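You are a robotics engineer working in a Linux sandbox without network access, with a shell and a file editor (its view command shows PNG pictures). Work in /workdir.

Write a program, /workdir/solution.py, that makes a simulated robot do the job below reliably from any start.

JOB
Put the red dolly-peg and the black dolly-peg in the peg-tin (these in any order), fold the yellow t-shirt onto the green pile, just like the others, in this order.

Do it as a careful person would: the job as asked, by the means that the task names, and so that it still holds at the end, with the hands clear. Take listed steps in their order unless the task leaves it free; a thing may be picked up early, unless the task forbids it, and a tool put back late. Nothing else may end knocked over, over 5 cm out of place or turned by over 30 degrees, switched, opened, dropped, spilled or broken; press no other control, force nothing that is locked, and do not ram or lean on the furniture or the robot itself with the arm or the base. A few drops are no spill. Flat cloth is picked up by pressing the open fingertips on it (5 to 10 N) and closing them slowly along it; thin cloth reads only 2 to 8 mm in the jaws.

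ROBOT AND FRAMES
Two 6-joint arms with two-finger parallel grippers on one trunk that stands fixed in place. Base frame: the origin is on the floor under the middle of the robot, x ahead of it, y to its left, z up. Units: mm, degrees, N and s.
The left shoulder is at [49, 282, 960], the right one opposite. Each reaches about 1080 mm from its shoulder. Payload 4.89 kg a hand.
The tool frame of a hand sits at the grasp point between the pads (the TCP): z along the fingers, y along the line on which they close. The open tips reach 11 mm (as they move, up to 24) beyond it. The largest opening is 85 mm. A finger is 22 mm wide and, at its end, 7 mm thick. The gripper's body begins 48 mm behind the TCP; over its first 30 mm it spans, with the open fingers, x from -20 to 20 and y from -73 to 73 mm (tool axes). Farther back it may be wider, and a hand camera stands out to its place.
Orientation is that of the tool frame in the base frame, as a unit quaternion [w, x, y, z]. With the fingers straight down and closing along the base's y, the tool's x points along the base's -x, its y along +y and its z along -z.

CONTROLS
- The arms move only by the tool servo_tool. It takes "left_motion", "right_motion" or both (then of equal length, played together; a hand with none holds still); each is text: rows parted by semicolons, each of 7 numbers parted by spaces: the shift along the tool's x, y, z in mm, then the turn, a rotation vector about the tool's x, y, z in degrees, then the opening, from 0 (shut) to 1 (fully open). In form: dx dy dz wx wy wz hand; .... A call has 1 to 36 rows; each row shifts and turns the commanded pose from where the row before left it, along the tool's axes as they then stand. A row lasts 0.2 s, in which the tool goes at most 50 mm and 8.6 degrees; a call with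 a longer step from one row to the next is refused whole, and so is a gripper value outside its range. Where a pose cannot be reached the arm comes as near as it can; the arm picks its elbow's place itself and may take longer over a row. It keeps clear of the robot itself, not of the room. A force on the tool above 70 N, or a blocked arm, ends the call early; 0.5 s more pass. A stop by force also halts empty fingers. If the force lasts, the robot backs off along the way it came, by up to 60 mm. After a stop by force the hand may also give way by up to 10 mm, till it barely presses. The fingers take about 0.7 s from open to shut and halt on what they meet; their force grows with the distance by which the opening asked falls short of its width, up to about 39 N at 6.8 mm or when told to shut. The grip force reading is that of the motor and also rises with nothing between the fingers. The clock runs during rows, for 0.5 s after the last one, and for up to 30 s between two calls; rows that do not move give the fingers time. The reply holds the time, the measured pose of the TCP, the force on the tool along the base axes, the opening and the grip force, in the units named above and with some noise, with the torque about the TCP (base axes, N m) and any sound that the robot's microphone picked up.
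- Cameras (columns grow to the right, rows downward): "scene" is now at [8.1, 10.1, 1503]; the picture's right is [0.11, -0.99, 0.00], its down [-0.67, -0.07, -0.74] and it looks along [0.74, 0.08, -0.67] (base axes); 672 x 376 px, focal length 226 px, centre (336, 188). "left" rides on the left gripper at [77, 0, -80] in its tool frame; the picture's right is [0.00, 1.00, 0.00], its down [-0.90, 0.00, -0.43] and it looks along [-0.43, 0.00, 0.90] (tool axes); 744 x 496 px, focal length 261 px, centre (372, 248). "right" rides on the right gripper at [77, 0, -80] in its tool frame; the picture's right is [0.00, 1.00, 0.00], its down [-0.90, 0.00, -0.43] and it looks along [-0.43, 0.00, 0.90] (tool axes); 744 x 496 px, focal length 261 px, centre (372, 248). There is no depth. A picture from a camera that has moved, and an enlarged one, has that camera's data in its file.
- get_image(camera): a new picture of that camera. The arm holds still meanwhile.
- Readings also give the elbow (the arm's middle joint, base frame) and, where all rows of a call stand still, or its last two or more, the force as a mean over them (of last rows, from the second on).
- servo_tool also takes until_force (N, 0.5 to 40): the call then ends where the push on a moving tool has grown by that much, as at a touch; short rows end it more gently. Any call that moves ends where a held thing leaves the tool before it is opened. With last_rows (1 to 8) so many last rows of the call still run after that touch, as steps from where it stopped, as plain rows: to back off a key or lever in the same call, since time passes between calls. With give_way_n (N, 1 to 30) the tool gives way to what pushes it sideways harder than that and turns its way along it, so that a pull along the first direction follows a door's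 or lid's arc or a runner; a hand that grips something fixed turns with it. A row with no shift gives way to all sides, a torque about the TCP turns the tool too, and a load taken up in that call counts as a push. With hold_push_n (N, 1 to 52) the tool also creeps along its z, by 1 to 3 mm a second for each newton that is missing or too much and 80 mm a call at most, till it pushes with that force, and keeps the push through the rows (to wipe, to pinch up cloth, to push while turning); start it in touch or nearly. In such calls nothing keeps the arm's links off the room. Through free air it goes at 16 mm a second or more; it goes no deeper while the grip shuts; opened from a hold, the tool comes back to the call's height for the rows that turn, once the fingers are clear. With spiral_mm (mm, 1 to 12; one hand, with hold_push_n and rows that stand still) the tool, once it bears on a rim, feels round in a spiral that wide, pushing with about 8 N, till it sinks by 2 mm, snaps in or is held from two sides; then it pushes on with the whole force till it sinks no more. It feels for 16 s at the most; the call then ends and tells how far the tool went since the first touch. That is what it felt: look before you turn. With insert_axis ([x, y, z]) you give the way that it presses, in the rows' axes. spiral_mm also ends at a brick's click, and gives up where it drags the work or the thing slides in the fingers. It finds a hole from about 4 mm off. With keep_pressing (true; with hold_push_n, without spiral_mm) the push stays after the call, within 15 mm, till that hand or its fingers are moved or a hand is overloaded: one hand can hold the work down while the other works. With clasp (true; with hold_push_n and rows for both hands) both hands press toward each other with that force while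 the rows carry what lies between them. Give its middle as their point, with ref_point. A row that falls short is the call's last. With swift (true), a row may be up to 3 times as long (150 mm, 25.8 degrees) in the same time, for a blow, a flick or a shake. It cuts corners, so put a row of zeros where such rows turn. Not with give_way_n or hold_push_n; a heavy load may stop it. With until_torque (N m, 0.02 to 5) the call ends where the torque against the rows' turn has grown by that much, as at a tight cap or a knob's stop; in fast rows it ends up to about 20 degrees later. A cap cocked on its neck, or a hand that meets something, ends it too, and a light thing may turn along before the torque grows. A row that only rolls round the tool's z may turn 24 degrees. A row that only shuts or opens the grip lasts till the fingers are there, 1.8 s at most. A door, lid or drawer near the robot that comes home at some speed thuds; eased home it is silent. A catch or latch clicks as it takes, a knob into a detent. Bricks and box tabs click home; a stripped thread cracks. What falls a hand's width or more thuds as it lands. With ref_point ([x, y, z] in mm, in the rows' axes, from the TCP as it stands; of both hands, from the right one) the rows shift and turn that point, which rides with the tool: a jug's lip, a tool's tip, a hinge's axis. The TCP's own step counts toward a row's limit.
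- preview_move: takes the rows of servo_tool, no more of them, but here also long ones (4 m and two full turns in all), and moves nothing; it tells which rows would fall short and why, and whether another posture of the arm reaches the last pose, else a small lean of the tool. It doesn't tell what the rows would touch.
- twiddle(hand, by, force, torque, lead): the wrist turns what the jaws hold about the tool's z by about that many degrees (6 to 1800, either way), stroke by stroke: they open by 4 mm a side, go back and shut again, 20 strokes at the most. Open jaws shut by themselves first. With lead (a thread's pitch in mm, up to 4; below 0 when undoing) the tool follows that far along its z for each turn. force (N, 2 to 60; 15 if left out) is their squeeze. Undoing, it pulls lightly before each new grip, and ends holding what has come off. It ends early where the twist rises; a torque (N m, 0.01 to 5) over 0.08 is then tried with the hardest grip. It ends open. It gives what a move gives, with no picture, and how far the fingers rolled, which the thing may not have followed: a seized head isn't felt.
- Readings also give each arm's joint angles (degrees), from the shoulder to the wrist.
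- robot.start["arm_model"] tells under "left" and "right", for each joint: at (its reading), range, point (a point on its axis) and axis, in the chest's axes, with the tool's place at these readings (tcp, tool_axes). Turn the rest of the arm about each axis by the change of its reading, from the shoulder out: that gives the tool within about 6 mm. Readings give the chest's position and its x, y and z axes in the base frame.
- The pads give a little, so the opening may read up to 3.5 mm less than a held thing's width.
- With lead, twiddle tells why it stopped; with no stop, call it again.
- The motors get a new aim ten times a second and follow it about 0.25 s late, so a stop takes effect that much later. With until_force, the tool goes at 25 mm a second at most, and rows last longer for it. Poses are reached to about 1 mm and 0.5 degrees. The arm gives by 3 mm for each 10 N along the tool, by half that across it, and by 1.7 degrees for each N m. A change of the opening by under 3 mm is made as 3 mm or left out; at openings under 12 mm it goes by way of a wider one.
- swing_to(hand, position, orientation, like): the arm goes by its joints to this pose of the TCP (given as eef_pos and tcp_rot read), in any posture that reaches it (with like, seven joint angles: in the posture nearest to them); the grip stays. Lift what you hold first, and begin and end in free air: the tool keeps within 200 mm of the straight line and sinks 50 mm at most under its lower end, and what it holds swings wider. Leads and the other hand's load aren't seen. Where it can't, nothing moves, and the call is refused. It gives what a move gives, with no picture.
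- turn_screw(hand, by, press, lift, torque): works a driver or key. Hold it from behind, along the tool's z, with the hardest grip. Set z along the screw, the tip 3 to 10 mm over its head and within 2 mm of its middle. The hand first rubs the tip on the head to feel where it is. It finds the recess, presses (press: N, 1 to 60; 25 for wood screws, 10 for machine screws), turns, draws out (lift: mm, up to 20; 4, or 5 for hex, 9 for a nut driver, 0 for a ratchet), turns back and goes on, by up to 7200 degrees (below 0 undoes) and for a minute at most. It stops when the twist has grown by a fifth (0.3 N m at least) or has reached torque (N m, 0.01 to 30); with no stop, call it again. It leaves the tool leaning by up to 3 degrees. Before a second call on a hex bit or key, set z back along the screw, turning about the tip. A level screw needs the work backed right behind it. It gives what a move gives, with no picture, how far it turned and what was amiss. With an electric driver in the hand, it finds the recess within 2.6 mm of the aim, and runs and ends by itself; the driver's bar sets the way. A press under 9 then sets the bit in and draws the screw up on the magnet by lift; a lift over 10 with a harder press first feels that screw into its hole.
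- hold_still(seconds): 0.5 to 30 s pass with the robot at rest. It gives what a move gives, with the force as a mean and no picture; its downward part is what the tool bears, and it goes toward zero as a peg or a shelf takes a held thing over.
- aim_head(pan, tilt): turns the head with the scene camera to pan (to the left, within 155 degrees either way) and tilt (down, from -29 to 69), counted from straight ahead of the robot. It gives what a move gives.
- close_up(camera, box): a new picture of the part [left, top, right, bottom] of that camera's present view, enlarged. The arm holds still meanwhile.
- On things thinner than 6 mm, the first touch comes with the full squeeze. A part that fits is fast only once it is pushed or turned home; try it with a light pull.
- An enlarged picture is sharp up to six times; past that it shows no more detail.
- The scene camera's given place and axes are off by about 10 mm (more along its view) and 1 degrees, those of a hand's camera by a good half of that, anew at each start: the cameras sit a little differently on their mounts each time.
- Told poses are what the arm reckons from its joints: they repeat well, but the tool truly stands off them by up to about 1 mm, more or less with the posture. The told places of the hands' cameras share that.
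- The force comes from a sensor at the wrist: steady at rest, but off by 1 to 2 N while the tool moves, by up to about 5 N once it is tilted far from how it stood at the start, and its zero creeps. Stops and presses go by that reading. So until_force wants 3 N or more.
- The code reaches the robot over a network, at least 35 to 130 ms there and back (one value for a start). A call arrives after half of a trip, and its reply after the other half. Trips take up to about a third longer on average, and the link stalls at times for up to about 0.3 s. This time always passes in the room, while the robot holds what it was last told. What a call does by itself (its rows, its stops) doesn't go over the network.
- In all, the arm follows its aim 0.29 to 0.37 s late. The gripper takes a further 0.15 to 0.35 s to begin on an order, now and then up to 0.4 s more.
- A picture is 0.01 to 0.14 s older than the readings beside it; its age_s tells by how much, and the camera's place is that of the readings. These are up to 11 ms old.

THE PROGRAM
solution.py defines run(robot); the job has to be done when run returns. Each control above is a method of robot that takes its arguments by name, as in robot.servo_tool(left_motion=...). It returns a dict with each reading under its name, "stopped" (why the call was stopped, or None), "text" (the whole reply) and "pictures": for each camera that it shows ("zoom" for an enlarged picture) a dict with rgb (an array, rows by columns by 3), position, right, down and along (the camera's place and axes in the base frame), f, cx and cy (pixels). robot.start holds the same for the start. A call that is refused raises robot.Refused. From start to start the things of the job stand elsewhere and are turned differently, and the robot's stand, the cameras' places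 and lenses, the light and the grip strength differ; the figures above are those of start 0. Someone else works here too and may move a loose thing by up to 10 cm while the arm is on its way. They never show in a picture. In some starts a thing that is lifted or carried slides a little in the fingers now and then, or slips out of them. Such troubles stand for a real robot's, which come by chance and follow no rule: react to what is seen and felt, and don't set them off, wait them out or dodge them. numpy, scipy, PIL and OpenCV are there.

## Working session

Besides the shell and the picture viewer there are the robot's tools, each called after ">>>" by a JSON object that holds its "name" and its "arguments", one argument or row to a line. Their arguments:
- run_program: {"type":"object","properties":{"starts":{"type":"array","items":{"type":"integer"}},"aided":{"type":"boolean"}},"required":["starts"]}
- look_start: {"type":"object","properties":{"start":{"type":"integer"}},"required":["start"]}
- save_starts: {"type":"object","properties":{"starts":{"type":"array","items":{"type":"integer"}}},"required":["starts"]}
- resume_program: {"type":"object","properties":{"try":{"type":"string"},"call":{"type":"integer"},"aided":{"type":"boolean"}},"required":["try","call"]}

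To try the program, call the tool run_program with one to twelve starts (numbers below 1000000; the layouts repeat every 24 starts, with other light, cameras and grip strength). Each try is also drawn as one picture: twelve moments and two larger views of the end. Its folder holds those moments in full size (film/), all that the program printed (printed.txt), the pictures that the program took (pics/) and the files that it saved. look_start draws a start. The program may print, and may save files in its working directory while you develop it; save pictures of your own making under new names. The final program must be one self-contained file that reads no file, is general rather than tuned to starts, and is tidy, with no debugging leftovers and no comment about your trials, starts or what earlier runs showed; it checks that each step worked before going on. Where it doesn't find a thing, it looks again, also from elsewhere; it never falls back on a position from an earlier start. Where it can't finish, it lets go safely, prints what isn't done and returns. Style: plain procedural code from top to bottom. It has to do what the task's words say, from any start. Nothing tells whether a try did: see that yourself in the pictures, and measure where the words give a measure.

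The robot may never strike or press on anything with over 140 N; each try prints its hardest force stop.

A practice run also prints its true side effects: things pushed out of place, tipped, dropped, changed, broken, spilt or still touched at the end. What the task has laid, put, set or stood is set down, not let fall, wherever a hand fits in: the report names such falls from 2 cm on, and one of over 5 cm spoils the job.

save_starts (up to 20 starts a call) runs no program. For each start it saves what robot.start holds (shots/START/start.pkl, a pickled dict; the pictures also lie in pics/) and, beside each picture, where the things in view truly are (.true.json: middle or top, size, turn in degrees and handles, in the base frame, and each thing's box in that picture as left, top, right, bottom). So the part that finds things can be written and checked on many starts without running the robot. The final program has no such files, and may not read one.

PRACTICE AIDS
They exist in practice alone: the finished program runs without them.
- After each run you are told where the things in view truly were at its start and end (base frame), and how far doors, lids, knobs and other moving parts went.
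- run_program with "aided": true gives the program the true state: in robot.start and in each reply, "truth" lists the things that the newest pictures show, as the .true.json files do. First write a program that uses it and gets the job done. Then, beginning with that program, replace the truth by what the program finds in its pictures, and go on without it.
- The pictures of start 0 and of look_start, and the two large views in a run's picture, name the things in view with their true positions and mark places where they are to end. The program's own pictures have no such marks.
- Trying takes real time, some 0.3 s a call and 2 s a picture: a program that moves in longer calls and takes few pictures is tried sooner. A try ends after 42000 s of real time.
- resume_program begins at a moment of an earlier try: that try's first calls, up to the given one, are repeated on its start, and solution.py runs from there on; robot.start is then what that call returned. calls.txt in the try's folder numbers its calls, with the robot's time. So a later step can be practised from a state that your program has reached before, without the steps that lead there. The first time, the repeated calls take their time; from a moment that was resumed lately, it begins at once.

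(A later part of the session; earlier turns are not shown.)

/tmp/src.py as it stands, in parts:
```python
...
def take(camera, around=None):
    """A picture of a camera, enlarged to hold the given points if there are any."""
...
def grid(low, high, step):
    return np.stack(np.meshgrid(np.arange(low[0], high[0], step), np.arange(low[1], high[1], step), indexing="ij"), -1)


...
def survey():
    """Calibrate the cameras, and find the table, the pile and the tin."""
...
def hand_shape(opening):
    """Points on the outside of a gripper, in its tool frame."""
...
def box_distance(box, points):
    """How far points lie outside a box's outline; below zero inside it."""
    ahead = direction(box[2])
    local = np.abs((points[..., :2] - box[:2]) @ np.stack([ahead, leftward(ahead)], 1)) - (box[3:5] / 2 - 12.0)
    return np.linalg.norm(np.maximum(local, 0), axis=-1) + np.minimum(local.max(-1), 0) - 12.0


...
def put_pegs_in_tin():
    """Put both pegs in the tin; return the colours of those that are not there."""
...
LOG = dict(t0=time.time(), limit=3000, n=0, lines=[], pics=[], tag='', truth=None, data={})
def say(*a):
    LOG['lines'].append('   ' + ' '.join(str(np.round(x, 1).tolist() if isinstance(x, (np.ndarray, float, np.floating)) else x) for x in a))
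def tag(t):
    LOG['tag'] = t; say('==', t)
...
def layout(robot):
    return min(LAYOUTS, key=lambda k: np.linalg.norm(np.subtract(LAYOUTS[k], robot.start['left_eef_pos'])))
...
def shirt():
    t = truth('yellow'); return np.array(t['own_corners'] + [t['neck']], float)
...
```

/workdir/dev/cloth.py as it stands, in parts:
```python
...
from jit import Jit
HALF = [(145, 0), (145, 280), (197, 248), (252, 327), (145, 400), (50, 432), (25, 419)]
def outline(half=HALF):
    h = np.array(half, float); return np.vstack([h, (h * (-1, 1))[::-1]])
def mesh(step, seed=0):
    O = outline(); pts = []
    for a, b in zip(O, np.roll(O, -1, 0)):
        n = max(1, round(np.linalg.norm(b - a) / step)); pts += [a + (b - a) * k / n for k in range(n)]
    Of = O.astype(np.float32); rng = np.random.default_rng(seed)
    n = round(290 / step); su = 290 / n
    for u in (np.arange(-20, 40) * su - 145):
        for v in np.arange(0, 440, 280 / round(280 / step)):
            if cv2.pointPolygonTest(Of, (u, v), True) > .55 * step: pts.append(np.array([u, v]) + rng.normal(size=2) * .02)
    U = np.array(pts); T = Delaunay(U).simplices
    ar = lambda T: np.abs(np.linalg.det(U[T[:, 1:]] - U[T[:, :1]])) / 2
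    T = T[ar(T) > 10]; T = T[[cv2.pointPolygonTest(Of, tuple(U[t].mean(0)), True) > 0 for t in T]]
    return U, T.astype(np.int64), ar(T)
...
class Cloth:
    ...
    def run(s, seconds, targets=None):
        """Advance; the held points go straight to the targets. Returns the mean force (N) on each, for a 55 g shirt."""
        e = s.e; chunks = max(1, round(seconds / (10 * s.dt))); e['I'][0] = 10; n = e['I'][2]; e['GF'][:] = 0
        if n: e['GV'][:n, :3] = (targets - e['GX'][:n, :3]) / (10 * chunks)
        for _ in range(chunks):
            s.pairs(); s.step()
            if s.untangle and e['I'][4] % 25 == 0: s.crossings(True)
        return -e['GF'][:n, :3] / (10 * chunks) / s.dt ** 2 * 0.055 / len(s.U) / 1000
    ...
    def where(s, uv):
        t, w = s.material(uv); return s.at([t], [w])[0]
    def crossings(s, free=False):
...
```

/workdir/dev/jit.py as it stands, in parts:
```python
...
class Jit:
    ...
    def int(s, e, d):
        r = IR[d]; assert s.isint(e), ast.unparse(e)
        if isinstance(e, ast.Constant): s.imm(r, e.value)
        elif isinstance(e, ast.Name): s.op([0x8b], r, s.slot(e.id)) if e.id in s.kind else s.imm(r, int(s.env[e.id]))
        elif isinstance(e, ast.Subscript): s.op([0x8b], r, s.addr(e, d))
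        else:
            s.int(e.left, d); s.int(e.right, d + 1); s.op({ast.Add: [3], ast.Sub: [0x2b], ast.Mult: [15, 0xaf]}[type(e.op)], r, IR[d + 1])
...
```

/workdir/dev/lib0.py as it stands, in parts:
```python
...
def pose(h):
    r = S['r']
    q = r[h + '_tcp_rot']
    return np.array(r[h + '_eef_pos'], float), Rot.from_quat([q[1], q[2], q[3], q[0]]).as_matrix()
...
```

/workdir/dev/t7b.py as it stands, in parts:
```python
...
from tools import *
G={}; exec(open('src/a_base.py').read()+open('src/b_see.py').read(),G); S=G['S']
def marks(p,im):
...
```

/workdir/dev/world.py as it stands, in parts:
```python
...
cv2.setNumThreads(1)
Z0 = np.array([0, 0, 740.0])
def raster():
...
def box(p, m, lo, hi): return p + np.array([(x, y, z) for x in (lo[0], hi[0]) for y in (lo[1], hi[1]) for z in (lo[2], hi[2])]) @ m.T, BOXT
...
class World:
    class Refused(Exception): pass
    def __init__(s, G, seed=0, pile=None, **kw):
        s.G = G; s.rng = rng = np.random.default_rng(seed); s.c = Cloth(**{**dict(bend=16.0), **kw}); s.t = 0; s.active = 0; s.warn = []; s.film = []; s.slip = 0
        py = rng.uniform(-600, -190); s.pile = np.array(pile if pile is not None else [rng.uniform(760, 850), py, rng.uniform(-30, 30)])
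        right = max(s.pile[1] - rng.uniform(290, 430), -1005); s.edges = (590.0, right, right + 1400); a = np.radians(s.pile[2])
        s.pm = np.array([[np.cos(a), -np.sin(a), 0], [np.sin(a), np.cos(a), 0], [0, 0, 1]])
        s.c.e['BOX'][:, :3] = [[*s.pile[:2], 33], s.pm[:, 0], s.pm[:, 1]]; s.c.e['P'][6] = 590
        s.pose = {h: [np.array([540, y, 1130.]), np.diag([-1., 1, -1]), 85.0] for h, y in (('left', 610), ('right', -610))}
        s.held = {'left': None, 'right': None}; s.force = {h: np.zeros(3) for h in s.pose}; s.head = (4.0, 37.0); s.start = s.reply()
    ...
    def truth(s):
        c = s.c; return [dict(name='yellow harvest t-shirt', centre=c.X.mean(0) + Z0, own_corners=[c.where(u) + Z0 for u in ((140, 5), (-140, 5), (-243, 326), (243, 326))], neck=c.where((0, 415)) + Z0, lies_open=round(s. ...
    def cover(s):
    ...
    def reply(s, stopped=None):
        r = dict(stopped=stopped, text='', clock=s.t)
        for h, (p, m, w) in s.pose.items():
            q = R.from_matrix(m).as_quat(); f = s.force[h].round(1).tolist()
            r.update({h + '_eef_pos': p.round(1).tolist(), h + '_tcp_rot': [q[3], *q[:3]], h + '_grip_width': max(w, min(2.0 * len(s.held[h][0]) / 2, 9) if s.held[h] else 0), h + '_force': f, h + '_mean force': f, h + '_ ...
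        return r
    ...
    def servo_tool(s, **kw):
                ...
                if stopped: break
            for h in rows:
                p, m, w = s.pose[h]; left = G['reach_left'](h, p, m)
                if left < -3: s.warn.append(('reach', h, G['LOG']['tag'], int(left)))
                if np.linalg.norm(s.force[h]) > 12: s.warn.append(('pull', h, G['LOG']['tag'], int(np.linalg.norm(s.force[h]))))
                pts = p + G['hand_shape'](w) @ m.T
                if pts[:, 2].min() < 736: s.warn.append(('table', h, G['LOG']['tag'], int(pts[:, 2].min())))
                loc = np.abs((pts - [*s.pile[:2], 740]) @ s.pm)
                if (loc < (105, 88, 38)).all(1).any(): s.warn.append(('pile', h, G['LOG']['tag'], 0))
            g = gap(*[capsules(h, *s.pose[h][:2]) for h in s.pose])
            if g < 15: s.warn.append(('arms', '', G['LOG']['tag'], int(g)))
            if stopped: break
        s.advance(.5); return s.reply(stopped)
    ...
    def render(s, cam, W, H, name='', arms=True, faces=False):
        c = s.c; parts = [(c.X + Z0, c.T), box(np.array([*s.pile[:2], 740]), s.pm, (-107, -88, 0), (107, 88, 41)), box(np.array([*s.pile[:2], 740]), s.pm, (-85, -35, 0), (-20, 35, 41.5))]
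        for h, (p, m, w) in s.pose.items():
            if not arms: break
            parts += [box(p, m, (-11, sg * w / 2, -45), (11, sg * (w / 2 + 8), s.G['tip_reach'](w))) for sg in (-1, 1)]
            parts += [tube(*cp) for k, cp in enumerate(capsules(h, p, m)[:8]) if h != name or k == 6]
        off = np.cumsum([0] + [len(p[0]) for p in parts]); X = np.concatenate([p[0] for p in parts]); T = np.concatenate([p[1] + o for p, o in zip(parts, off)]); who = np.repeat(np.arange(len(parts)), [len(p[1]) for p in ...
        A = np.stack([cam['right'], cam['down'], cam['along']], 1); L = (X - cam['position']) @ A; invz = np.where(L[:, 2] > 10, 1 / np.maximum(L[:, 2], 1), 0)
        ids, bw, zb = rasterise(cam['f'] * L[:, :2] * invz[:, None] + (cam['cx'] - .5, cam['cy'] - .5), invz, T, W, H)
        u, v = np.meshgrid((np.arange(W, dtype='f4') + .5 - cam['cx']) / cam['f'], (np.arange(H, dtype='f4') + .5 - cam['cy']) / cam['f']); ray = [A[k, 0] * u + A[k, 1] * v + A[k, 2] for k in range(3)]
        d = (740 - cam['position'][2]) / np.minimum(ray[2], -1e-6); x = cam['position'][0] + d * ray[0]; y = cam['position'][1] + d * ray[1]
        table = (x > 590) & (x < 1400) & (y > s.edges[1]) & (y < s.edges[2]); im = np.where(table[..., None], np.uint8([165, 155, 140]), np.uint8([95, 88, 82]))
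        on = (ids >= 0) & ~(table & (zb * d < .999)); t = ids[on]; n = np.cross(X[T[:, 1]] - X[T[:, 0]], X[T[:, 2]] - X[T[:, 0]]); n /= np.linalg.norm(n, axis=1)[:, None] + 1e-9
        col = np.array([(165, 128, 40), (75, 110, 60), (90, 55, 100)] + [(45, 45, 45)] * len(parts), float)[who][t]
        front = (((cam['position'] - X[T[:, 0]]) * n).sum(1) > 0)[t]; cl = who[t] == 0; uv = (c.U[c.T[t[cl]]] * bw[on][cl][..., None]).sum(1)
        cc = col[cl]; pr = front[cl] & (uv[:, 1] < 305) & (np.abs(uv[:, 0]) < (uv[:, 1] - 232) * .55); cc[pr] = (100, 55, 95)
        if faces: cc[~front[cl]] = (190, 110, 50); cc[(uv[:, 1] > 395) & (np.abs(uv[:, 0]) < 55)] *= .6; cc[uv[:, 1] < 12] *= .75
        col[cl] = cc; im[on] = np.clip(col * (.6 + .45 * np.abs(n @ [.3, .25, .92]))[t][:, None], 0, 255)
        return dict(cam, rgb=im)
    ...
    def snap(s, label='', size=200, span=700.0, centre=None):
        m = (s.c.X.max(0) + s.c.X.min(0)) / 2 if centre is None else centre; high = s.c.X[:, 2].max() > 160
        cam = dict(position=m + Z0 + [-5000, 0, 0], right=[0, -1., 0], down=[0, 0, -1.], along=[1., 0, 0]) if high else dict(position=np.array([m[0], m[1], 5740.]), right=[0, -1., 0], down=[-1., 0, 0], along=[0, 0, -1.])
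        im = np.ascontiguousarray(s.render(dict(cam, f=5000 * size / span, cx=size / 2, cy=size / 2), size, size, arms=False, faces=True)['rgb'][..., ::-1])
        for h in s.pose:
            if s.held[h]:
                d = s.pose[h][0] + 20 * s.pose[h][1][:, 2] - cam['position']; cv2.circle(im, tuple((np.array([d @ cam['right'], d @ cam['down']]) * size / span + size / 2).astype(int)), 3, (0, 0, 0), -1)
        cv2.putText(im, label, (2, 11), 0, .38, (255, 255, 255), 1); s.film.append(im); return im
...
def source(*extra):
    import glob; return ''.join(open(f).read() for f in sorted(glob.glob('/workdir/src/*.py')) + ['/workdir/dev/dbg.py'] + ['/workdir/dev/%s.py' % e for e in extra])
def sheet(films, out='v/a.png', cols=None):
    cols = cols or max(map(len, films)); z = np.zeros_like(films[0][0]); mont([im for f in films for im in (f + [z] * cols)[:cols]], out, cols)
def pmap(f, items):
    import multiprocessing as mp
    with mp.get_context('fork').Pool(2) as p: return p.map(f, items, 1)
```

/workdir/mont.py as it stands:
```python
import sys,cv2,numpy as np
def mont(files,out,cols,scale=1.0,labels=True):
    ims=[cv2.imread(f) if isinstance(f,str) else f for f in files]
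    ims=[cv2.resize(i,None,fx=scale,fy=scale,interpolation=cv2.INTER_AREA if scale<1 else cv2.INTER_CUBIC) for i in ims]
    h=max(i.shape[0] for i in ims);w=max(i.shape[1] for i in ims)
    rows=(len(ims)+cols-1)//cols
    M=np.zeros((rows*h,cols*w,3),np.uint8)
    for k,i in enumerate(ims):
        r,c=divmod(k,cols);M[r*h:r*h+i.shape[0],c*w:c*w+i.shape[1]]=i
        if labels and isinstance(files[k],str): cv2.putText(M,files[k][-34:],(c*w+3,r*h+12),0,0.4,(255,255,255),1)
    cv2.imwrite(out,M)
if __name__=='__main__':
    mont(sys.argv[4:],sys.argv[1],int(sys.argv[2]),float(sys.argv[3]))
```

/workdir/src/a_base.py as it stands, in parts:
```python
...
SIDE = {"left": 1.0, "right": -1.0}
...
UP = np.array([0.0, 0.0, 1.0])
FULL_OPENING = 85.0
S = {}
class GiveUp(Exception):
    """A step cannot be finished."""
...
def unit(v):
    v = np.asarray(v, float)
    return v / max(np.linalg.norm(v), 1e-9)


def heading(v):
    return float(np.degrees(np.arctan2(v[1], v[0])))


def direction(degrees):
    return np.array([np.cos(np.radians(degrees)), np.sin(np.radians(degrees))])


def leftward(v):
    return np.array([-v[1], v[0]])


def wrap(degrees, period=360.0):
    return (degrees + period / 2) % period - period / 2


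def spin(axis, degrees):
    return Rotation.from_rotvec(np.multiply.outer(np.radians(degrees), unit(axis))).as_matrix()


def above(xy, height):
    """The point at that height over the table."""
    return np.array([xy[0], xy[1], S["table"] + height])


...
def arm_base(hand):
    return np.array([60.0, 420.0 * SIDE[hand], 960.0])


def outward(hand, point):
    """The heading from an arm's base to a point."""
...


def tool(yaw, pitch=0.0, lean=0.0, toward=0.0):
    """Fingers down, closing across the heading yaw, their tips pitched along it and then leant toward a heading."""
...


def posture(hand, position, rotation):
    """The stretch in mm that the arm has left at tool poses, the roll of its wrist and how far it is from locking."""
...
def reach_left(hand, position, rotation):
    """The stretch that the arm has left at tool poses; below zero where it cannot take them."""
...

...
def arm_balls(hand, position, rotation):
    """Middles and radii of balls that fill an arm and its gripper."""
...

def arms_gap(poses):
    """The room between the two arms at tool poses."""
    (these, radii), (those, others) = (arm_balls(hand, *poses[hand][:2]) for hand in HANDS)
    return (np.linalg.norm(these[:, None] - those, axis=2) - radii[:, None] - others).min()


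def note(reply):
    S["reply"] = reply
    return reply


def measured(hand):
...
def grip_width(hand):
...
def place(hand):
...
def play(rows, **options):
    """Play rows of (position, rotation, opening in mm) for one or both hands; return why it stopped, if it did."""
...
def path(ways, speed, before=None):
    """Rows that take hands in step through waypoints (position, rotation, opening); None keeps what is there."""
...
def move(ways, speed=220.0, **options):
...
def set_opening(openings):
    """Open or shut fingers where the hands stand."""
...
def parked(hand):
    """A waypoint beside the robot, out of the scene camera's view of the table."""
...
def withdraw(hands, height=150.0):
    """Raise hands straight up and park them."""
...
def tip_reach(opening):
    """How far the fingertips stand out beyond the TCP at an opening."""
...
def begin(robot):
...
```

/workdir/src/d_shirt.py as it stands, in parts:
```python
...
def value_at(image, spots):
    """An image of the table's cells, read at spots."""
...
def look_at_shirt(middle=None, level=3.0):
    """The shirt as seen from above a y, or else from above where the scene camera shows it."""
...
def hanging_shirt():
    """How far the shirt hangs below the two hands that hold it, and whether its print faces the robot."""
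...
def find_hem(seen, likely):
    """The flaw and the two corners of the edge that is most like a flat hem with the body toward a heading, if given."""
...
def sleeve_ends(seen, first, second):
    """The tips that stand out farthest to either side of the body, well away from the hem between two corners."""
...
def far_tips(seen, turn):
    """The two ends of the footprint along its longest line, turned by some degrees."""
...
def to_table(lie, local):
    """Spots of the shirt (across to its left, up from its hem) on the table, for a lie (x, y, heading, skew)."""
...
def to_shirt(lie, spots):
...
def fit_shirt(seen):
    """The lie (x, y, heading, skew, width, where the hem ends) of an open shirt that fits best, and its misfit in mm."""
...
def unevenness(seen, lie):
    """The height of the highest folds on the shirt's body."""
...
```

```bash
cd /workdir && python3 - <<'E'
s=open('src/a_base.py').read()
old=open('/tmp/old.txt').read()
new='''        misses = {hand: np.linalg.norm(measured(hand)[0] - part[hand][-1][0]) for hand in part}
        stopped = reply["stopped"] or ("fell short" if max(misses.values()) > 22.0 else None)
        for hand in part:
            opening = part[hand][0 if stopped and abs(grip_width(hand) - part[hand][-1][2]) > 10 else -1][2]
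            S["aim"][hand] = (*measured(hand), opening) if stopped or misses[hand] > 9.0 else part[hand][-1]
        if stopped:
            return stopped
    return None


'''
s=s.replace(old,new)
old=s[s.index("def arms_gap"):s.index("def note")]
s=s.replace(old,'''def arms_gap(these, those):
    """The least room between the balls of the two arms, over pairs of their poses."""
    return min((np.linalg.norm(a[:, None] - b, axis=2) - radii[:, None] - others).min()
               for (a, radii), (b, others) in zip(these, those))


''')
open('src/a_base.py','w').write(s)
E
cat > src/e_cloth.py <<'E'


# ---------------------------------------------------------------- handling cloth

P = dict(opening=30.0, hem_close=90.0, hem_inset=22.0, spread=False, relax=8.0, side_close=0.0, side_half=95.0, flip=True,
         half_close=0.0, pull=0.0, grab_in=12.0, grab_open=44.0, grab_tilt=6.0, end_lean=50.0, lay_over=30.0)


def tips_at(spot, height, rotation, opening):
    """The tool pose whose lowest point stands at a height, with the fingertips over a spot."""
    position = above(spot, 0.0) - tip_reach(opening) * rotation[..., 2]
    position[..., 2] = S["table"] + height - (rotation[..., 2, :] @ hand_shape(opening).T).min(-1)
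    return position, rotation, opening


def carried(hand, spot, height, rotation):
    """A waypoint with the shut fingertips over a spot, leant outward from a rotation as far as the arm's reach asks."""
    leant = spin([*leftward(direction(outward(hand, spot))), 0], -np.arange(0.0, 84.0, 2.0)) @ rotation
    position = tips_at(spot, height, leant, 26.0)[0]
    k = np.argmax(np.minimum(reach_left(hand, position, leant), 14.0))
    return position[k], leant[k], 0.0


def possible(hand, pose):
    """Whether the arm reaches a pose, with its gripper clear of the pile and the tin."""
    points = pose[0] + hand_shape(30.0) @ pose[1].T
    return reach_left(hand, *pose[:2]) > 5 and not any(
        ((box_distance(box, points) < 8) & (points[:, 2] < S["table"] + box[5] + 6)).any() for box in (S["pile"], S["tin"]))


def job(spot, closing, stops=(), weight=0.3, flips=(0.0,)):
    """A pinch at a spot, best closing along a heading, and the stops (spot, height) through which it is carried.

    On the way the hand turns over with the cloth by one of the flips (degrees), the earlier ones being preferred."""
    return dict(spot=spot, closing=closing, stops=list(stops), weight=weight, flips=flips)


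def stances(hand, task):
    """The ways (cost, yaw, pitch, flip) in which a hand reaches a job's spot with both fingertips level."""
    offset, pitch = grid((-180, -35), (180, 36), 5.0).reshape(-1, 2).T
    yaw = wrap(offset + task["closing"])
    rotation = tool(yaw, pitch)
    low, high = (tips_at(task["spot"], height, rotation, 30.0)[0] for height in (0.0, 85.0))
    fits = np.minimum(reach_left(hand, low, rotation), reach_left(hand, high, rotation)) > 8
    cost = (np.abs(pitch) + task["weight"] * np.abs(wrap(offset + 90, 180))
            + 0.3 * np.maximum(np.abs(posture(hand, low, rotation)[1]) - 100, 0))
    best = {}
    for k in np.argsort(cost):
        if fits[k]:
            best.setdefault((round(offset[k] / 22.5), round(pitch[k] / 20)), (cost[k], yaw[k], pitch[k]))
    return [(way[0] + 6.0 * k, *way[1:], flip) for way in best.values() for k, flip in enumerate(task["flips"])]


def route(hand, task, yaw, pitch, flip):
    """A hand's way of doing a job, or None if the arm cannot go it."""
    rotation, stops = tool(yaw, pitch), task["stops"]
    axis = [*leftward(stops[-1][0] - stops[-2][0]), 0] if flip else UP
    way = [carried(hand, *stop, spin(axis, flip * (k + 1) / len(stops)) @ rotation) for k, stop in enumerate(stops)]
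    poses = [tips_at(task["spot"], 0.0, rotation, 30.0)] + way
    if not all(possible(hand, pose) for pose in poses):
        return None
    return dict(spot=task["spot"], yaw=yaw, rotation=rotation, way=way, balls=[arm_balls(hand, *pose[:2]) for pose in poses],
                lean=max(np.degrees(Rotation.from_matrix(pose[1] @ rotation.T).magnitude()) for pose in poses) - flip)


def plan_jobs(*jobs):
    """Share one or two jobs between the hands; return the cost and each hand's route, or (inf, None)."""
    best = np.inf, None
    for hands in (HANDS, HANDS[::-1]):
        routes = {}
        options = [[(hand, way) for way in stances(hand, task)] for hand, task in zip(hands, jobs)]
        for choice in sorted(itertools.product(*options), key=lambda choice: sum(way[0] for _, way in choice))[:3000]:
            for (hand, way), task in zip(choice, jobs):
                if (hand, way) not in routes:
                    routes[hand, way] = route(hand, task, *way[1:])
            plan = {option[0]: routes[option] for option in choice}
            if all(plan.values()) and (len(plan) == 1 or arms_gap(*(plan[hand]["balls"] for hand in HANDS)) > 18):
                cost = sum(way[0] + 0.3 * plan[hand]["lean"] + 0.1 * np.linalg.norm(plan[hand]["spot"] - arm_base(hand)[:2])
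                           for hand, way in choice)
                best = min(best, (cost, plan), key=lambda pair: pair[0])
                break
    return best


def holds_cloth(hand):
    return S["aim"][hand][2] < 1 and grip_width(hand) > 0.9


def held_spot(hand):
    position, rotation = S["aim"][hand][:2]
    return position + 22.0 * rotation[:, 2]


def through(*steps):
    return {hand: [step[hand] for step in steps] for hand in steps[0]}


def pinch(plan, opening, thickness=0.0):
    """Press the open fingertips on the cloth and close them along it; tell whether all hands hold some."""
    def poses(height, width=opening):
        return {hand: tips_at(plan[hand]["spot"], thickness + height, plan[hand]["rotation"], width) for hand in plan}

    if move({**poses(85.0), **{hand: parked(hand) for hand in HANDS if hand not in plan}}, speed=350.0):
        return False
    rows = path(poses(9.0), 130.0)
    steps = [poses(4.0), poses(1.0), poses(-0.5)]
    widths = (0.8 * opening, 0.6 * opening, 13.0, 0.0, 0.0, 0.0, 0.0)
    steps += [poses(0.2 if k % 2 == 0 else -0.5, width) for k, width in enumerate(widths)]
    play({hand: rows[hand] + [step[hand] for step in steps] for hand in plan})
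    return all(holds_cloth(hand) for hand in plan)


def let_go(rows, opening=28.0):
    """Play rows for the hands, then open the fingers and draw them back out of the cloth; tell whether that went as meant."""
    ends = {hand: rows[hand][-1] if rows[hand] else S["aim"][hand] for hand in rows}
    stopped = play({hand: rows[hand] + [(position - back * unit(rotation[:, 2] - 0.3 * UP), rotation, opening)
                                        for back in (0.0, 12.0, 40.0, 70.0)]
                    for hand, (position, rotation, _) in ends.items()})
    if stopped:
        set_down()
    return not stopped


def set_down():
    """Lay down on free table whatever cloth the hands still hold, and open them."""
    holding = [hand for hand in HANDS if holds_cloth(hand)]
    spots = {hand: held_spot(hand) for hand in holding}
    if holding and min(spot[2] for spot in spots.values()) > S["table"] + 35:
        middle = np.mean(list(spots.values()), 0)
        ways = {hand: [(place(hand) + 60 * UP, None, FULL_OPENING), parked(hand)] for hand in HANDS}
        for hand in holding:
            start = spots[hand][:2] - middle[:2] + (S["edges"][0] + 270, work_middle())
            upright = tool(heading(-S["aim"][hand][1][:, 1]) + 90)
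            ways[hand] = [carried(hand, start, middle[2] - S["table"], upright), carried(hand, start - (170, 0), 15.0, upright)]
        move(ways)
    set_opening({hand: max(S["aim"][hand][2], 30.0) for hand in HANDS})


def carry(plan, opening, thickness=0.0):
    """Pinch, go the planned routes and let go; tell whether that went as planned."""
    if not pinch(plan, opening, thickness):
        set_down()
        return False
    return let_go(path({hand: plan[hand]["way"] for hand in plan}, 170.0))


# ---------------------------------------------------------------- spreading the shirt

def work_middle():
    return max(0.0, S["pile"][1] + 410.0)


def drag_near(seen):
    """Draw the whole shirt over the table to where both hands reach it."""
    shift = np.array([S["edges"][0] + 170, work_middle()]) - seen["middle"]
    spots = seen["spots"][value_at(seen["inside"], seen["spots"]) > 18]
    closing = heading(far_tips(seen, 0.0)[0][1]) + 90
    for lead in (0.0, 0.25, 0.5, 1.0):
        spot = spots[np.linalg.norm(spots - seen["middle"] - lead * shift, axis=1).argmin()]
        height = 14.0 + (S["pile"][5] + 20) * (box_distance(S["pile"], np.linspace(spot, spot + shift, 12)).min() < 50)
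        plan = plan_jobs(job(spot, closing, [(spot, height), (spot + shift, height)]))[1]
        if plan:
            return carry(plan, 45.0, 5.0)
    raise GiveUp("the shirt lies out of reach")


def both(middle, height, apart, line):
    """Waypoints that hold the shirt out along a heading (from the right hand to the left), each hand turned with it."""
    return {hand: carried(hand, middle + SIDE[hand] * apart / 2 * direction(line), height, tool(line + S["twist"][hand]))
            for hand in HANDS}


def hold_up(plan):
    """Lift the pinched shirt between the hands and pull it taut; return how far apart they are, or None if it slips."""
    spots = {hand: held_spot(hand)[:2] for hand in HANDS}
    start, span = (spots["left"] + spots["right"]) / 2, spots["left"] - spots["right"]
    line, apart = wrap(heading(span) - 90) + 90, np.linalg.norm(span) - 4
    S["twist"] = {hand: plan[hand]["yaw"] - line for hand in HANDS}
    middle = np.array([S["edges"][0] + 130, work_middle()])
    move(through({hand: (place(hand) + 50 * UP, None, None) for hand in HANDS},
                 *[both(start + share * (middle - start), 50 + 420 * share, apart, line + share * (90 - line))
                   for share in (0.25, 0.5, 0.75, 1.0)]), speed=300.0)
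    if all(map(holds_cloth, HANDS)):
        play(through(*[both(middle, 470.0, wide, 90.0) for wide in np.arange(apart + 10, max(apart + 20, 540.0), 10.0)]),
             until_force=3.5)
    return np.linalg.norm(held_spot("left") - held_spot("right")) - P["relax"] if all(map(holds_cloth, HANDS)) else None


def laying_way(end, way, apart, length):
    """Waypoints that lower the held shirt till it touches and draw it out along a heading, to end at a spot."""
    ahead, line = direction(way), wrap(way, 180) + 90
    stops = [(length + 25, length + 25), (length - 5, length - 10)]
    stops += [(share * length, 6 + share * (length - 16)) for share in (0.75, 0.5, 0.25, 0.1, 0.0)]
    return through(*[both(end - behind * ahead, height, apart, line) for behind, height in stops])


def plan_laying(apart, length, ways, outline):
    """Where the hands end and their heading on the way there, so that an outline (behind, aside) lies free and in reach."""
    near, _, left = S["edges"]
    ends = grid((near + 10, max(S["pile"][1] + 200, -200)), (1100.0, left - 100), 10.0).reshape(-1, 1, 2)
    choices = []
    for way in ways:
        ahead, across = direction(way), leftward(direction(way)) * np.sign(direction(way)[0])
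        points = ends - outline[:, :1] * ahead + outline[:, 1:] * across
        margin = 14.0 if ahead[0] < 0 else np.clip(435.0 - length, 18.0, 45.0)
        room = np.min([box_distance(S["pile"], points) - 15, box_distance(S["tin"], points) - 15,
                       points[..., 0] - near - margin, left - 10 - points[..., 1]], 0).min(1)
        far = np.max([np.linalg.norm(ends[:, 0] - back * ahead + SIDE[hand] * apart / 2 * across - arm_base(hand)[:2], axis=1)
                      for hand in HANDS for back in (0.0, length + 25)], 0)
        cost = far + 0.5 * abs(wrap(way, 180)) - 3 * np.minimum(room, 0) + 20 * np.maximum(far - 1058, 0)
        choices += [(cost[k], ends[k, 0], way) for k in np.argsort(cost)[:40]]
    for _, end, way in sorted(choices, key=lambda choice: choice[0]):
        poses = laying_way(end, way, apart, length)
        if all(possible(hand, pose) for hand in HANDS for pose in poses[hand]):
            return end, way
    return None


def lay_out(apart, by_hem):
    """Lay the held shirt out, face down if it hangs by its hem; return where the hands ended and their heading, or None."""
    length, print_shows = hanging_shirt()
    ways = np.arange(-30.0, 31.0, 7.5) + (180 if by_hem and print_shows else 0)
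    if by_hem:
        half = [(-12, 160), (100, 160), (220, 160), (235, 205), (300, 210), (350, 180), (length + 15, 55)]
    else:
        half = [(behind, max(apart / 2 + 25, 200) if behind < 100 else 200) for behind in np.linspace(-15, length, 7)]
    plan = plan_laying(apart, length, ways, np.array([(behind, aside * k) for behind, aside in half for k in (-1, 0, 1)]))
    say('lay', plan, apart, length, print_shows)
    if plan is None:
        set_down()
        return None
    rows = path(laying_way(*plan, apart, length), 230.0)
    if by_hem and P["spread"]:
        for hand in HANDS:
            position, rotation, _ = rows[hand][-1]
            rows[hand] += [(position - drop * UP, rotation, width) for drop, width in ((4, 0), (6, 0), (6.7, 16), (6, 28), (6.7, 34))]
    return plan if let_go(rows, 34.0 if by_hem and P["spread"] else 28.0) else None


def spread_shirt():
    """Lift the shirt by two tips, by its sleeves and by its hem in turn, till it lies flat; return what is seen and its lie."""
    held, laid, tries = None, None, 0
    for _ in range(16):
        seen = look_at_shirt(laid and laid[0][1])
        lie, misfit = fit_shirt(seen)
        say('fit', lie, misfit, unevenness(seen, lie), len(seen["print"]))
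        if misfit < 2.6 + 0.3 * tries and unevenness(seen, lie) < 13 + tries and len(seen["print"]) < 60:
            return seen, lie
        flaw, *hem = find_hem(seen, laid and laid[1] + 180 * (held == "hem"))
        if flaw > 6.5:
            step, tips = "tips", far_tips(seen, 50.0 * (tries % 3) * (held == "tips"))
        elif held == "sleeves":
            step, tips = "hem", hem
        else:
            step, tips = "sleeves", sleeve_ends(seen, *hem)
        spots = [tip[0] - (P["hem_inset"] if step == "hem" else 20.0) * tip[1] for tip in tips]
        line = heading(spots[0] - spots[1])
        closings = [line + 90] * 2 if step != "hem" else [line + P["hem_close"], line - P["hem_close"]]
        cost, plan = plan_jobs(*map(job, spots, closings))
        tag(step); say('flaw', flaw, 'cost', cost, np.array(spots))
        if plan is None or (cost > 215 and abs(seen["middle"][1] - work_middle()) > 120):
            drag_near(seen)
            laid = None
            continue
        apart = hold_up(plan) if pinch(plan, P["opening"] if step == "hem" else 32.0) else None
        if apart is None:
            set_down()
        laid = apart and lay_out(apart, step == "hem")
        tries += step == "hem" or held == step
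        held = laid and step
    raise GiveUp("the shirt could not be spread out")
E
cat > src/f_fold.py <<'E'


# ---------------------------------------------------------------- folding the shirt

PACKET_LENGTH = 222.0


def fold_job(spot, target, closing, pull=None):
    """The job that turns cloth over from a spot to a target, after pulling it and the target along if a pull is given."""
    stops = [] if pull is None else [(spot + 0.2 * pull, 22.0), (spot + pull, 22.0)]
    start, span = spot if pull is None else spot + pull, target - spot
    peak = max(0.45 * np.linalg.norm(span) - 12.0, 28.0)
    stops += [(start + share * span, 12.0 + rise * peak)
              for share, rise in ((0.06, 0.2), (0.25, 0.6), (0.5, 1.0), (0.75, 0.6), (0.92, 0.25), (1.0, 0.0))]
    return job(spot, closing, stops, 0.5, (50.0, 25.0, 0.0) if P["flip"] else (0.0, 25.0, 50.0))


def spot_toward(seen, lie, way, low, high, depth):
    """The spot at a depth inside the outline and in a band of the shirt's length that lies farthest along a way of the shirt."""
    spots = seen["spots"][value_at(seen["inside"], seen["spots"]) >= depth]
    local = to_shirt(lie, spots)
    return spots[np.argmax(np.where((local[:, 1] > low) & (local[:, 1] < high), local @ way, -np.inf))]


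def fold_side(seen, lie, side):
    """Turn one side of the shirt, with its sleeve, over onto its back."""
    jobs = []
    for spot in (spot_toward(seen, lie, (side, -1.0), -20, 120, 17.0), spot_toward(seen, lie, (side, 0.6), 270, 345, 17.0)):
        across, up = to_shirt(lie, spot)
        jobs.append(fold_job(spot, to_table(lie, (2 * side * P["side_half"] - across, up)), lie[2] + P["side_close"]))
    cost, plan = plan_jobs(*jobs)
    say('side', side, cost, plan and {h: (r['spot'].round().tolist(), round(r['yaw']), round(r['lean'])) for h, r in plan.items()})
    return plan is not None and carry(plan, P["opening"])


def side_edges(seen, lie, ups):
    """How far the outline reaches to the shirt's right and left at places along its length."""
    local = to_shirt(lie, seen["outline"])
    bands = [local[np.abs(local[:, 1] - up) < 6, 0] for up in ups]
    return np.array([(band.min(), band.max()) if len(band) else (0.0, 0.0) for band in bands])


def fold_in_half(seen, lie):
    """Lay the hem of the narrow strip over onto its collar end."""
    local = to_shirt(lie, seen["outline"])
    hem, top = np.percentile(local[np.abs(local[:, 0]) < 70, 1], (15, 100))
    near, far = side_edges(seen, lie, (hem + 35, top - 70)).mean(1)
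    up = hem + 22.0
    goal = 2 * (top - PACKET_LENGTH - 6.0) - up
    for back in np.arange(P["pull"], 201.0, 50.0):
        pull = -back * direction(lie[2]) if back else None
        cost, plan = plan_jobs(*[fold_job(to_table(lie, (near + across, up)), to_table(lie, (far + across, goal)),
                                          lie[2] + P["half_close"], pull) for across in (-64.0, 64.0)])
        if plan:
            say('half', hem, top, near, far, back, cost, {h: (r['spot'].round().tolist(), round(r['yaw']), round(r['lean'])) for h, r in plan.items()})
            return carry(plan, P["opening"] + 4.0, 1.5)
    return False


def measure_packet(seen, turn):
    """The middle of a folded shirt's fold, its heading from there (about the given one), its length and its width."""
    for _ in range(2):
        lie = np.array([*seen["middle"], turn, 0.0])
        ups = np.arange(-70.0, 61.0, 10.0)
        edges = side_edges(seen, lie, ups)
        slope, centre = np.polyfit(ups, edges.mean(1), 1)
        turn += np.degrees(np.arctan(slope))
    local = to_shirt(lie, seen["outline"]) - (centre, 0.0)
    start = np.median(local[(np.abs(local[:, 0]) < 60) & (local[:, 1] < 0), 1])
    return to_table(lie, (centre, start)), turn, local[:, 1].max() - start, np.diff(edges).mean()


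def lay_on_pile(fold, turn, length):
    """Take the packet, which lies upside down, by its fold, turn it round and draw it down onto the pile."""
    hand, ahead, pile = "right", direction(turn), S["pile"]
    along, top = direction(pile[2] + 1.5), pile[5] + 2.0
    goal = pile[:2] + (-103.0 + 14.0) * along
    hang = length - 12.0
    spot = fold + P["grab_in"] * ahead
    choices = []
    for quarter in (-90.0, 90.0):
        rotation = tool(turn + quarter, 0.0, P["grab_tilt"], turn)
        yaw = heading(along) - quarter
        rise = [carried(hand, spot + share * hang * ahead, height, tool(turn + quarter))
                for share, height in ((0.02, 30.0), (0.2, 0.5 * hang), (0.3, hang + top + 35))]
        stops = [(hang + P["lay_over"], hang + 20, 0.0), (hang + P["lay_over"] - 25, hang - 10, 0.0)]
        stops += [(share * (hang + P["lay_over"] - 25), 10 + share * (hang - 20), 1 - share) for share in (0.75, 0.5, 0.25, 0.1, 0.0)]
        lay = [carried(hand, goal + behind * along, top + height, tool(yaw, 0.0, lean * P["end_lean"], heading(along)))
               for behind, height, lean in stops]
        poses = [tips_at(spot, 0.0, rotation, 30.0)] + rise + lay
        if all(reach_left(hand, *pose[:2]) > 5 for pose in poses):
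            choices.append((max(abs(posture(hand, *pose[:2])[1]) for pose in poses), rotation, rise, lay))
    say('transfer', fold, turn, length, len(choices))
    if not choices:
        return False
    _, rotation, rise, lay = min(choices, key=lambda choice: choice[0])
    if not pinch({hand: dict(spot=spot, rotation=rotation)}, P["grab_open"], 2.0):
        set_down()
        return False
    move({hand: rise}, speed=150.0)
    dev_hang()
    move({hand: lay[0]}, speed=150.0)
    dev_hang()
    return let_go(path({hand: lay[1:]}, 130.0), 34.0)


def look_at_pile():
    """The shirt on the pile, as the right hand's camera shows it from two places."""
    pile, pictures = S["pile"], []
    for aside in (110.0, -110.0):
        position = above(pile[:2] + (-20.0, aside), 330.0)
        while reach_left("right", position, tool(0.0, 9.0)) < 10:
            position[:2] -= 10.0 * direction(outward("right", position))
        move({"right": [(np.array([*place("right")[:2], max(place("right")[2], S["table"] + 200)]), None, None),
                        (position, tool(0.0, 9.0), FULL_OPENING)]}, speed=400.0)
        pictures.append(take("right"))
    return describe(pictures, 14.0, pile[5])
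E
cat > dev/e7.py <<'E'
def dev_hang():
    top = held_spot('right'); take('scene', [top + (x, y, z) for x in (-60, 60) for y in (-200, 200) for z in (-320, 60)])
def main(robot):
    k = layout(robot); LOG['limit'] = 11000
    P.update(VARIANTS.get(k, {}))
    begin(robot); survey()
    left = put_pegs_in_tin()
    say('edges', np.array(S['edges']), 'tin', S['tin'], 'pile', S['pile'], 'left over', left, P)
    if left: print('left over', left)
    chain()
def chain():
    tag('heap'); seen, lie = spread_shirt(); LOG['data']['lie'] = lie
    for side in (1, -1):
        tag('side%d' % side); ok = fold_side(seen, lie, side)
        seen = look_at_shirt(seen['middle'][1], 8.0); say(ok, side_edges(seen, lie, (50, 130, 210, 290, 370)).T)
    tag('half'); ok = fold_in_half(seen, lie); seen = look_at_shirt(seen['middle'][1], 14.0)
    fold, turn, length, width = measure_packet(seen, lie[2]); say(ok, 'packet', fold, turn, length, width)
    print('packet', round(length), round(width), end='; ')
    tag('transfer'); ok = lay_on_pile(fold, turn, length); seen = look_at_pile()
    fold, turn, length, width = measure_packet(seen, S['pile'][2]); pile = np.array([*S['pile'][:3], 0])
    say(ok, 'final', to_shirt(pile, fold), turn - pile[2], length, width); print('final', to_shirt(pile, fold).round(), round(turn - pile[2]), round(length), round(width))
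    withdraw(HANDS); take('scene', [above(S['pile'][:2] + (x, y), 40.0) for x in (-170, 170) for y in (-170, 170)])
VARIANTS = {}
E
python3 - <<'E'
s=open('/workdir/dev/cloth.py').read()
s=s.replace("HALF = [(145, 0), (145, 280), (197, 248), (252, 327), (145, 400), (50, 432), (25, 419)]","HALF = [(158, 0), (158, 270), (205, 245), (250, 330), (140, 400), (52, 438), (22, 425)]")
s=s.replace("n = round(290 / step); su = 290 / n","n = round(316 / step); su = 316 / n").replace("* su - 145)","* su - 158)").replace("np.arange(0, 440, 280 / round(280 / step))","np.arange(0, 440, 270 / round(270 / step))")
open('/workdir/dev/cloth.py','w').write(s)
s=open('/workdir/dev/world.py').read()
s=s.replace("((140, 5), (-140, 5), (-243, 326), (243, 326))","((153, 5), (-153, 5), (-241, 328), (241, 328))")
s=s.replace("        if faces: cc[~front[cl]]","        cc *= cv2.remap(NOISE, (uv[:, 0] + 300).astype('f4')[:len(uv) // 1].reshape(-1, 1)[:32000], (uv[:, 1] + 30).astype('f4').reshape(-1, 1)[:32000], 1)[:, :1] if 0 else NOISE[(uv[:, 1] + 30).astype(int), (uv[:, 0] + 300).astype(int)][:, None]\n        if faces: cc[~front[cl]]")
s=s.replace("cv2.remap(NOISE, (uv[:, 0] + 300).astype('f4')[:len(uv) // 1].reshape(-1, 1)[:32000], (uv[:, 1] + 30).astype('f4').reshape(-1, 1)[:32000], 1)[:, :1] if 0 else ","")
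s=s.replace("Z0 = np.array","NOISE = 1 + .25 * cv2.GaussianBlur(np.random.default_rng(0).normal(size=(600, 600)), (0, 0), 1.8)\nZ0 = np.array",1)
s=s.replace("def __init__(s, G, seed=0, pile=None, **kw):","def __init__(s, G, seed=0, pile=None, near=590.0, **kw):").replace("s.edges = (590.0, right","s.edges = (near, right").replace("s.c.e['P'][6] = 590","s.c.e['P'][6] = near").replace("table = (x > 590)","table = (x > s.edges[0])")
s=s.replace("if (loc < (105, 88, 38))","if (loc < (105, 88, 38))")
open('/workdir/dev/world.py','w').write(s)
E
cat > dev/l4.py <<'E'
from world import *
import time,sys
PILES={0:(765,-362,-11),1:(785,-456,15),5:(849,-488,19),9:(830,-712,-12),19:(761,-195,8),20:(846,-184,-16),22:(860,-240,-7),23:(780,-223,26),3:(778,-295,-5),10:(784,-365,-30)}
TINS={19:(1034,-148,-74),20:(1075,-258,89),22:(1079,-194,87),23:(1074,-194,-56)}
def make(k,seed=0,src='e7',**kw):
    G,w=start(source(src),seed,pile=PILES[k],near=638. if k==22 else 590.,**kw); S=G['S']
    S['pile'][:2]-=9*G['direction'](S['pile'][2]); S['pile'][2]-=1.5
    if k in TINS: S['tin'][:3]=TINS[k]
    S['robot']=G['_wrap_robot'](w); d0=G['describe']; h0=G['hanging_shirt']
    def describe(*a): w.snap(G['LOG']['tag'],span=700. if G['LOG']['tag'] not in('half','transfer') else 400.); return d0(*a)
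    def dev_hang(): w.snap('hang',span=400.)
    G.update(describe=describe,dev_hang=dev_hang); return G,w
def finish(G,w,name,f):
    t=time.time()
    try: f()
    except Exception: import traceback; print(traceback.format_exc()[-400:])
    print(name,'real',round(time.time()-t),'active',round(w.active),'x',w.c.crossings(),sorted(set(x[:3] for x in w.warn)),flush=True)
    open('/tmp/log%s.txt'%name,'w').write('\n'.join(G['LOG']['lines'])); return w.film
def one(k):
    G,w=make(k); y=max(0,PILES[k][1]+340); w.lay(w.edges[0]+250,y,0); w.c.run(.3)
    f0=G['fit_shirt']; n=[0]
    def fit(s): n[0]+=1; l,m=f0(s); return l,(m if n[0]>2 else 9)
    G['fit_shirt']=fit
    return finish(G,w,k,G['chain'])
if __name__=='__main__': sheet(pmap(one,[int(a) for a in sys.argv[1:]]))
E
cd dev; timeout 550 python3 l4.py 0 20 2>&1 | tail; cd ..; ls v dev/v 2>/dev/null
```

```text
packet 234 166; final [ 262. -121.] 9 202 130
20 real 17 active 35 x 48 []
packet 217 147; final [  9. -64.] -15 180 119
0 real 29 active 49 x 1589 []
v:
a.png
b.png
cal5.pkl
```

```bash
cd /workdir && sed -i "s#out='v/a.png'#out='/workdir/v/a.png'#" dev/world.py && timeout 550 python3 dev/l4.py 0 20 22 9 2>&1 | tail; grep -v "^#" /tmp/log0.txt | cut -c1-200
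```

```text
packet 234 166; final [ 262. -121.] 9 202 130
20 real 17 active 35 x 48 []
packet 217 147; final [  9. -64.] -15 180 119
0 real 30 active 49 x 1589 []
packet 218 146; final [  -1. -106.] -1 217 144
22 real 30 active 49 x 670 []
packet 220 166; final [ 10. -73.] -4 184 181
9 real 28 active 49 x 288 []
   == heap
   fit [623.3, 0.2, 0.0, -0.0, 314.1, 1.7] 9 2.0 0
   == sleeves
   flaw 0.7 cost 191.8 [[949.0, 226.4], [947.7, -226.8]]
   lay (array([ 9.70000000e+02, -2.82719042e-01]), np.float64(0.0)) 501.6 334.4 False
   fit [515.7, -13.1, 5.4, 0.1, 312.4, 83.3] 9 4.0 0
   == hem
   flaw 0.3 cost 125.0 [[614.1, 138.4], [621.6, -138.7]]
   lay (array([ 6.20000000e+02, -2.82719042e-01]), np.float64(180.0)) 325.1 366.3 True
   fit [551.7, -4.1, 360.7, 0.0, 314.3, 57.6] 1.4 4.0 0
   == side1
   side 1 172.0 {'right': ([624.0, 136.0], 91, 0), 'left': ([894.0, 160.0], 91, -2)}
   True [[0.0, -154.5, -153.1, -226.0, -182.3], [0.0, 72.6, 75.0, 74.7, 75.0]]
   == side-1
   side -1 169.8 {'left': ([630.0, -146.0], -89, 0), 'right': ([876.0, -214.0], 91, -2)}
   True [[-67.9, -75.4, -75.6, -75.9, -76.0], [-39.9, 72.1, 74.1, 74.0, 74.7]]
   == half
   half 56.1 429.2 -1.2 -0.7 0.0 150.8 {'right': ([630.0, -68.0], 91, -25), 'left': ([629.0, 60.0], -89, -20)}
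   True packet [760.1, -1.0] 360.3 217.2 146.8
   == transfer
   transfer [760.1, -1.0] 360.3 217.2 2
   True final [9.0, -64.2] -15.1 180.2 119.2
```

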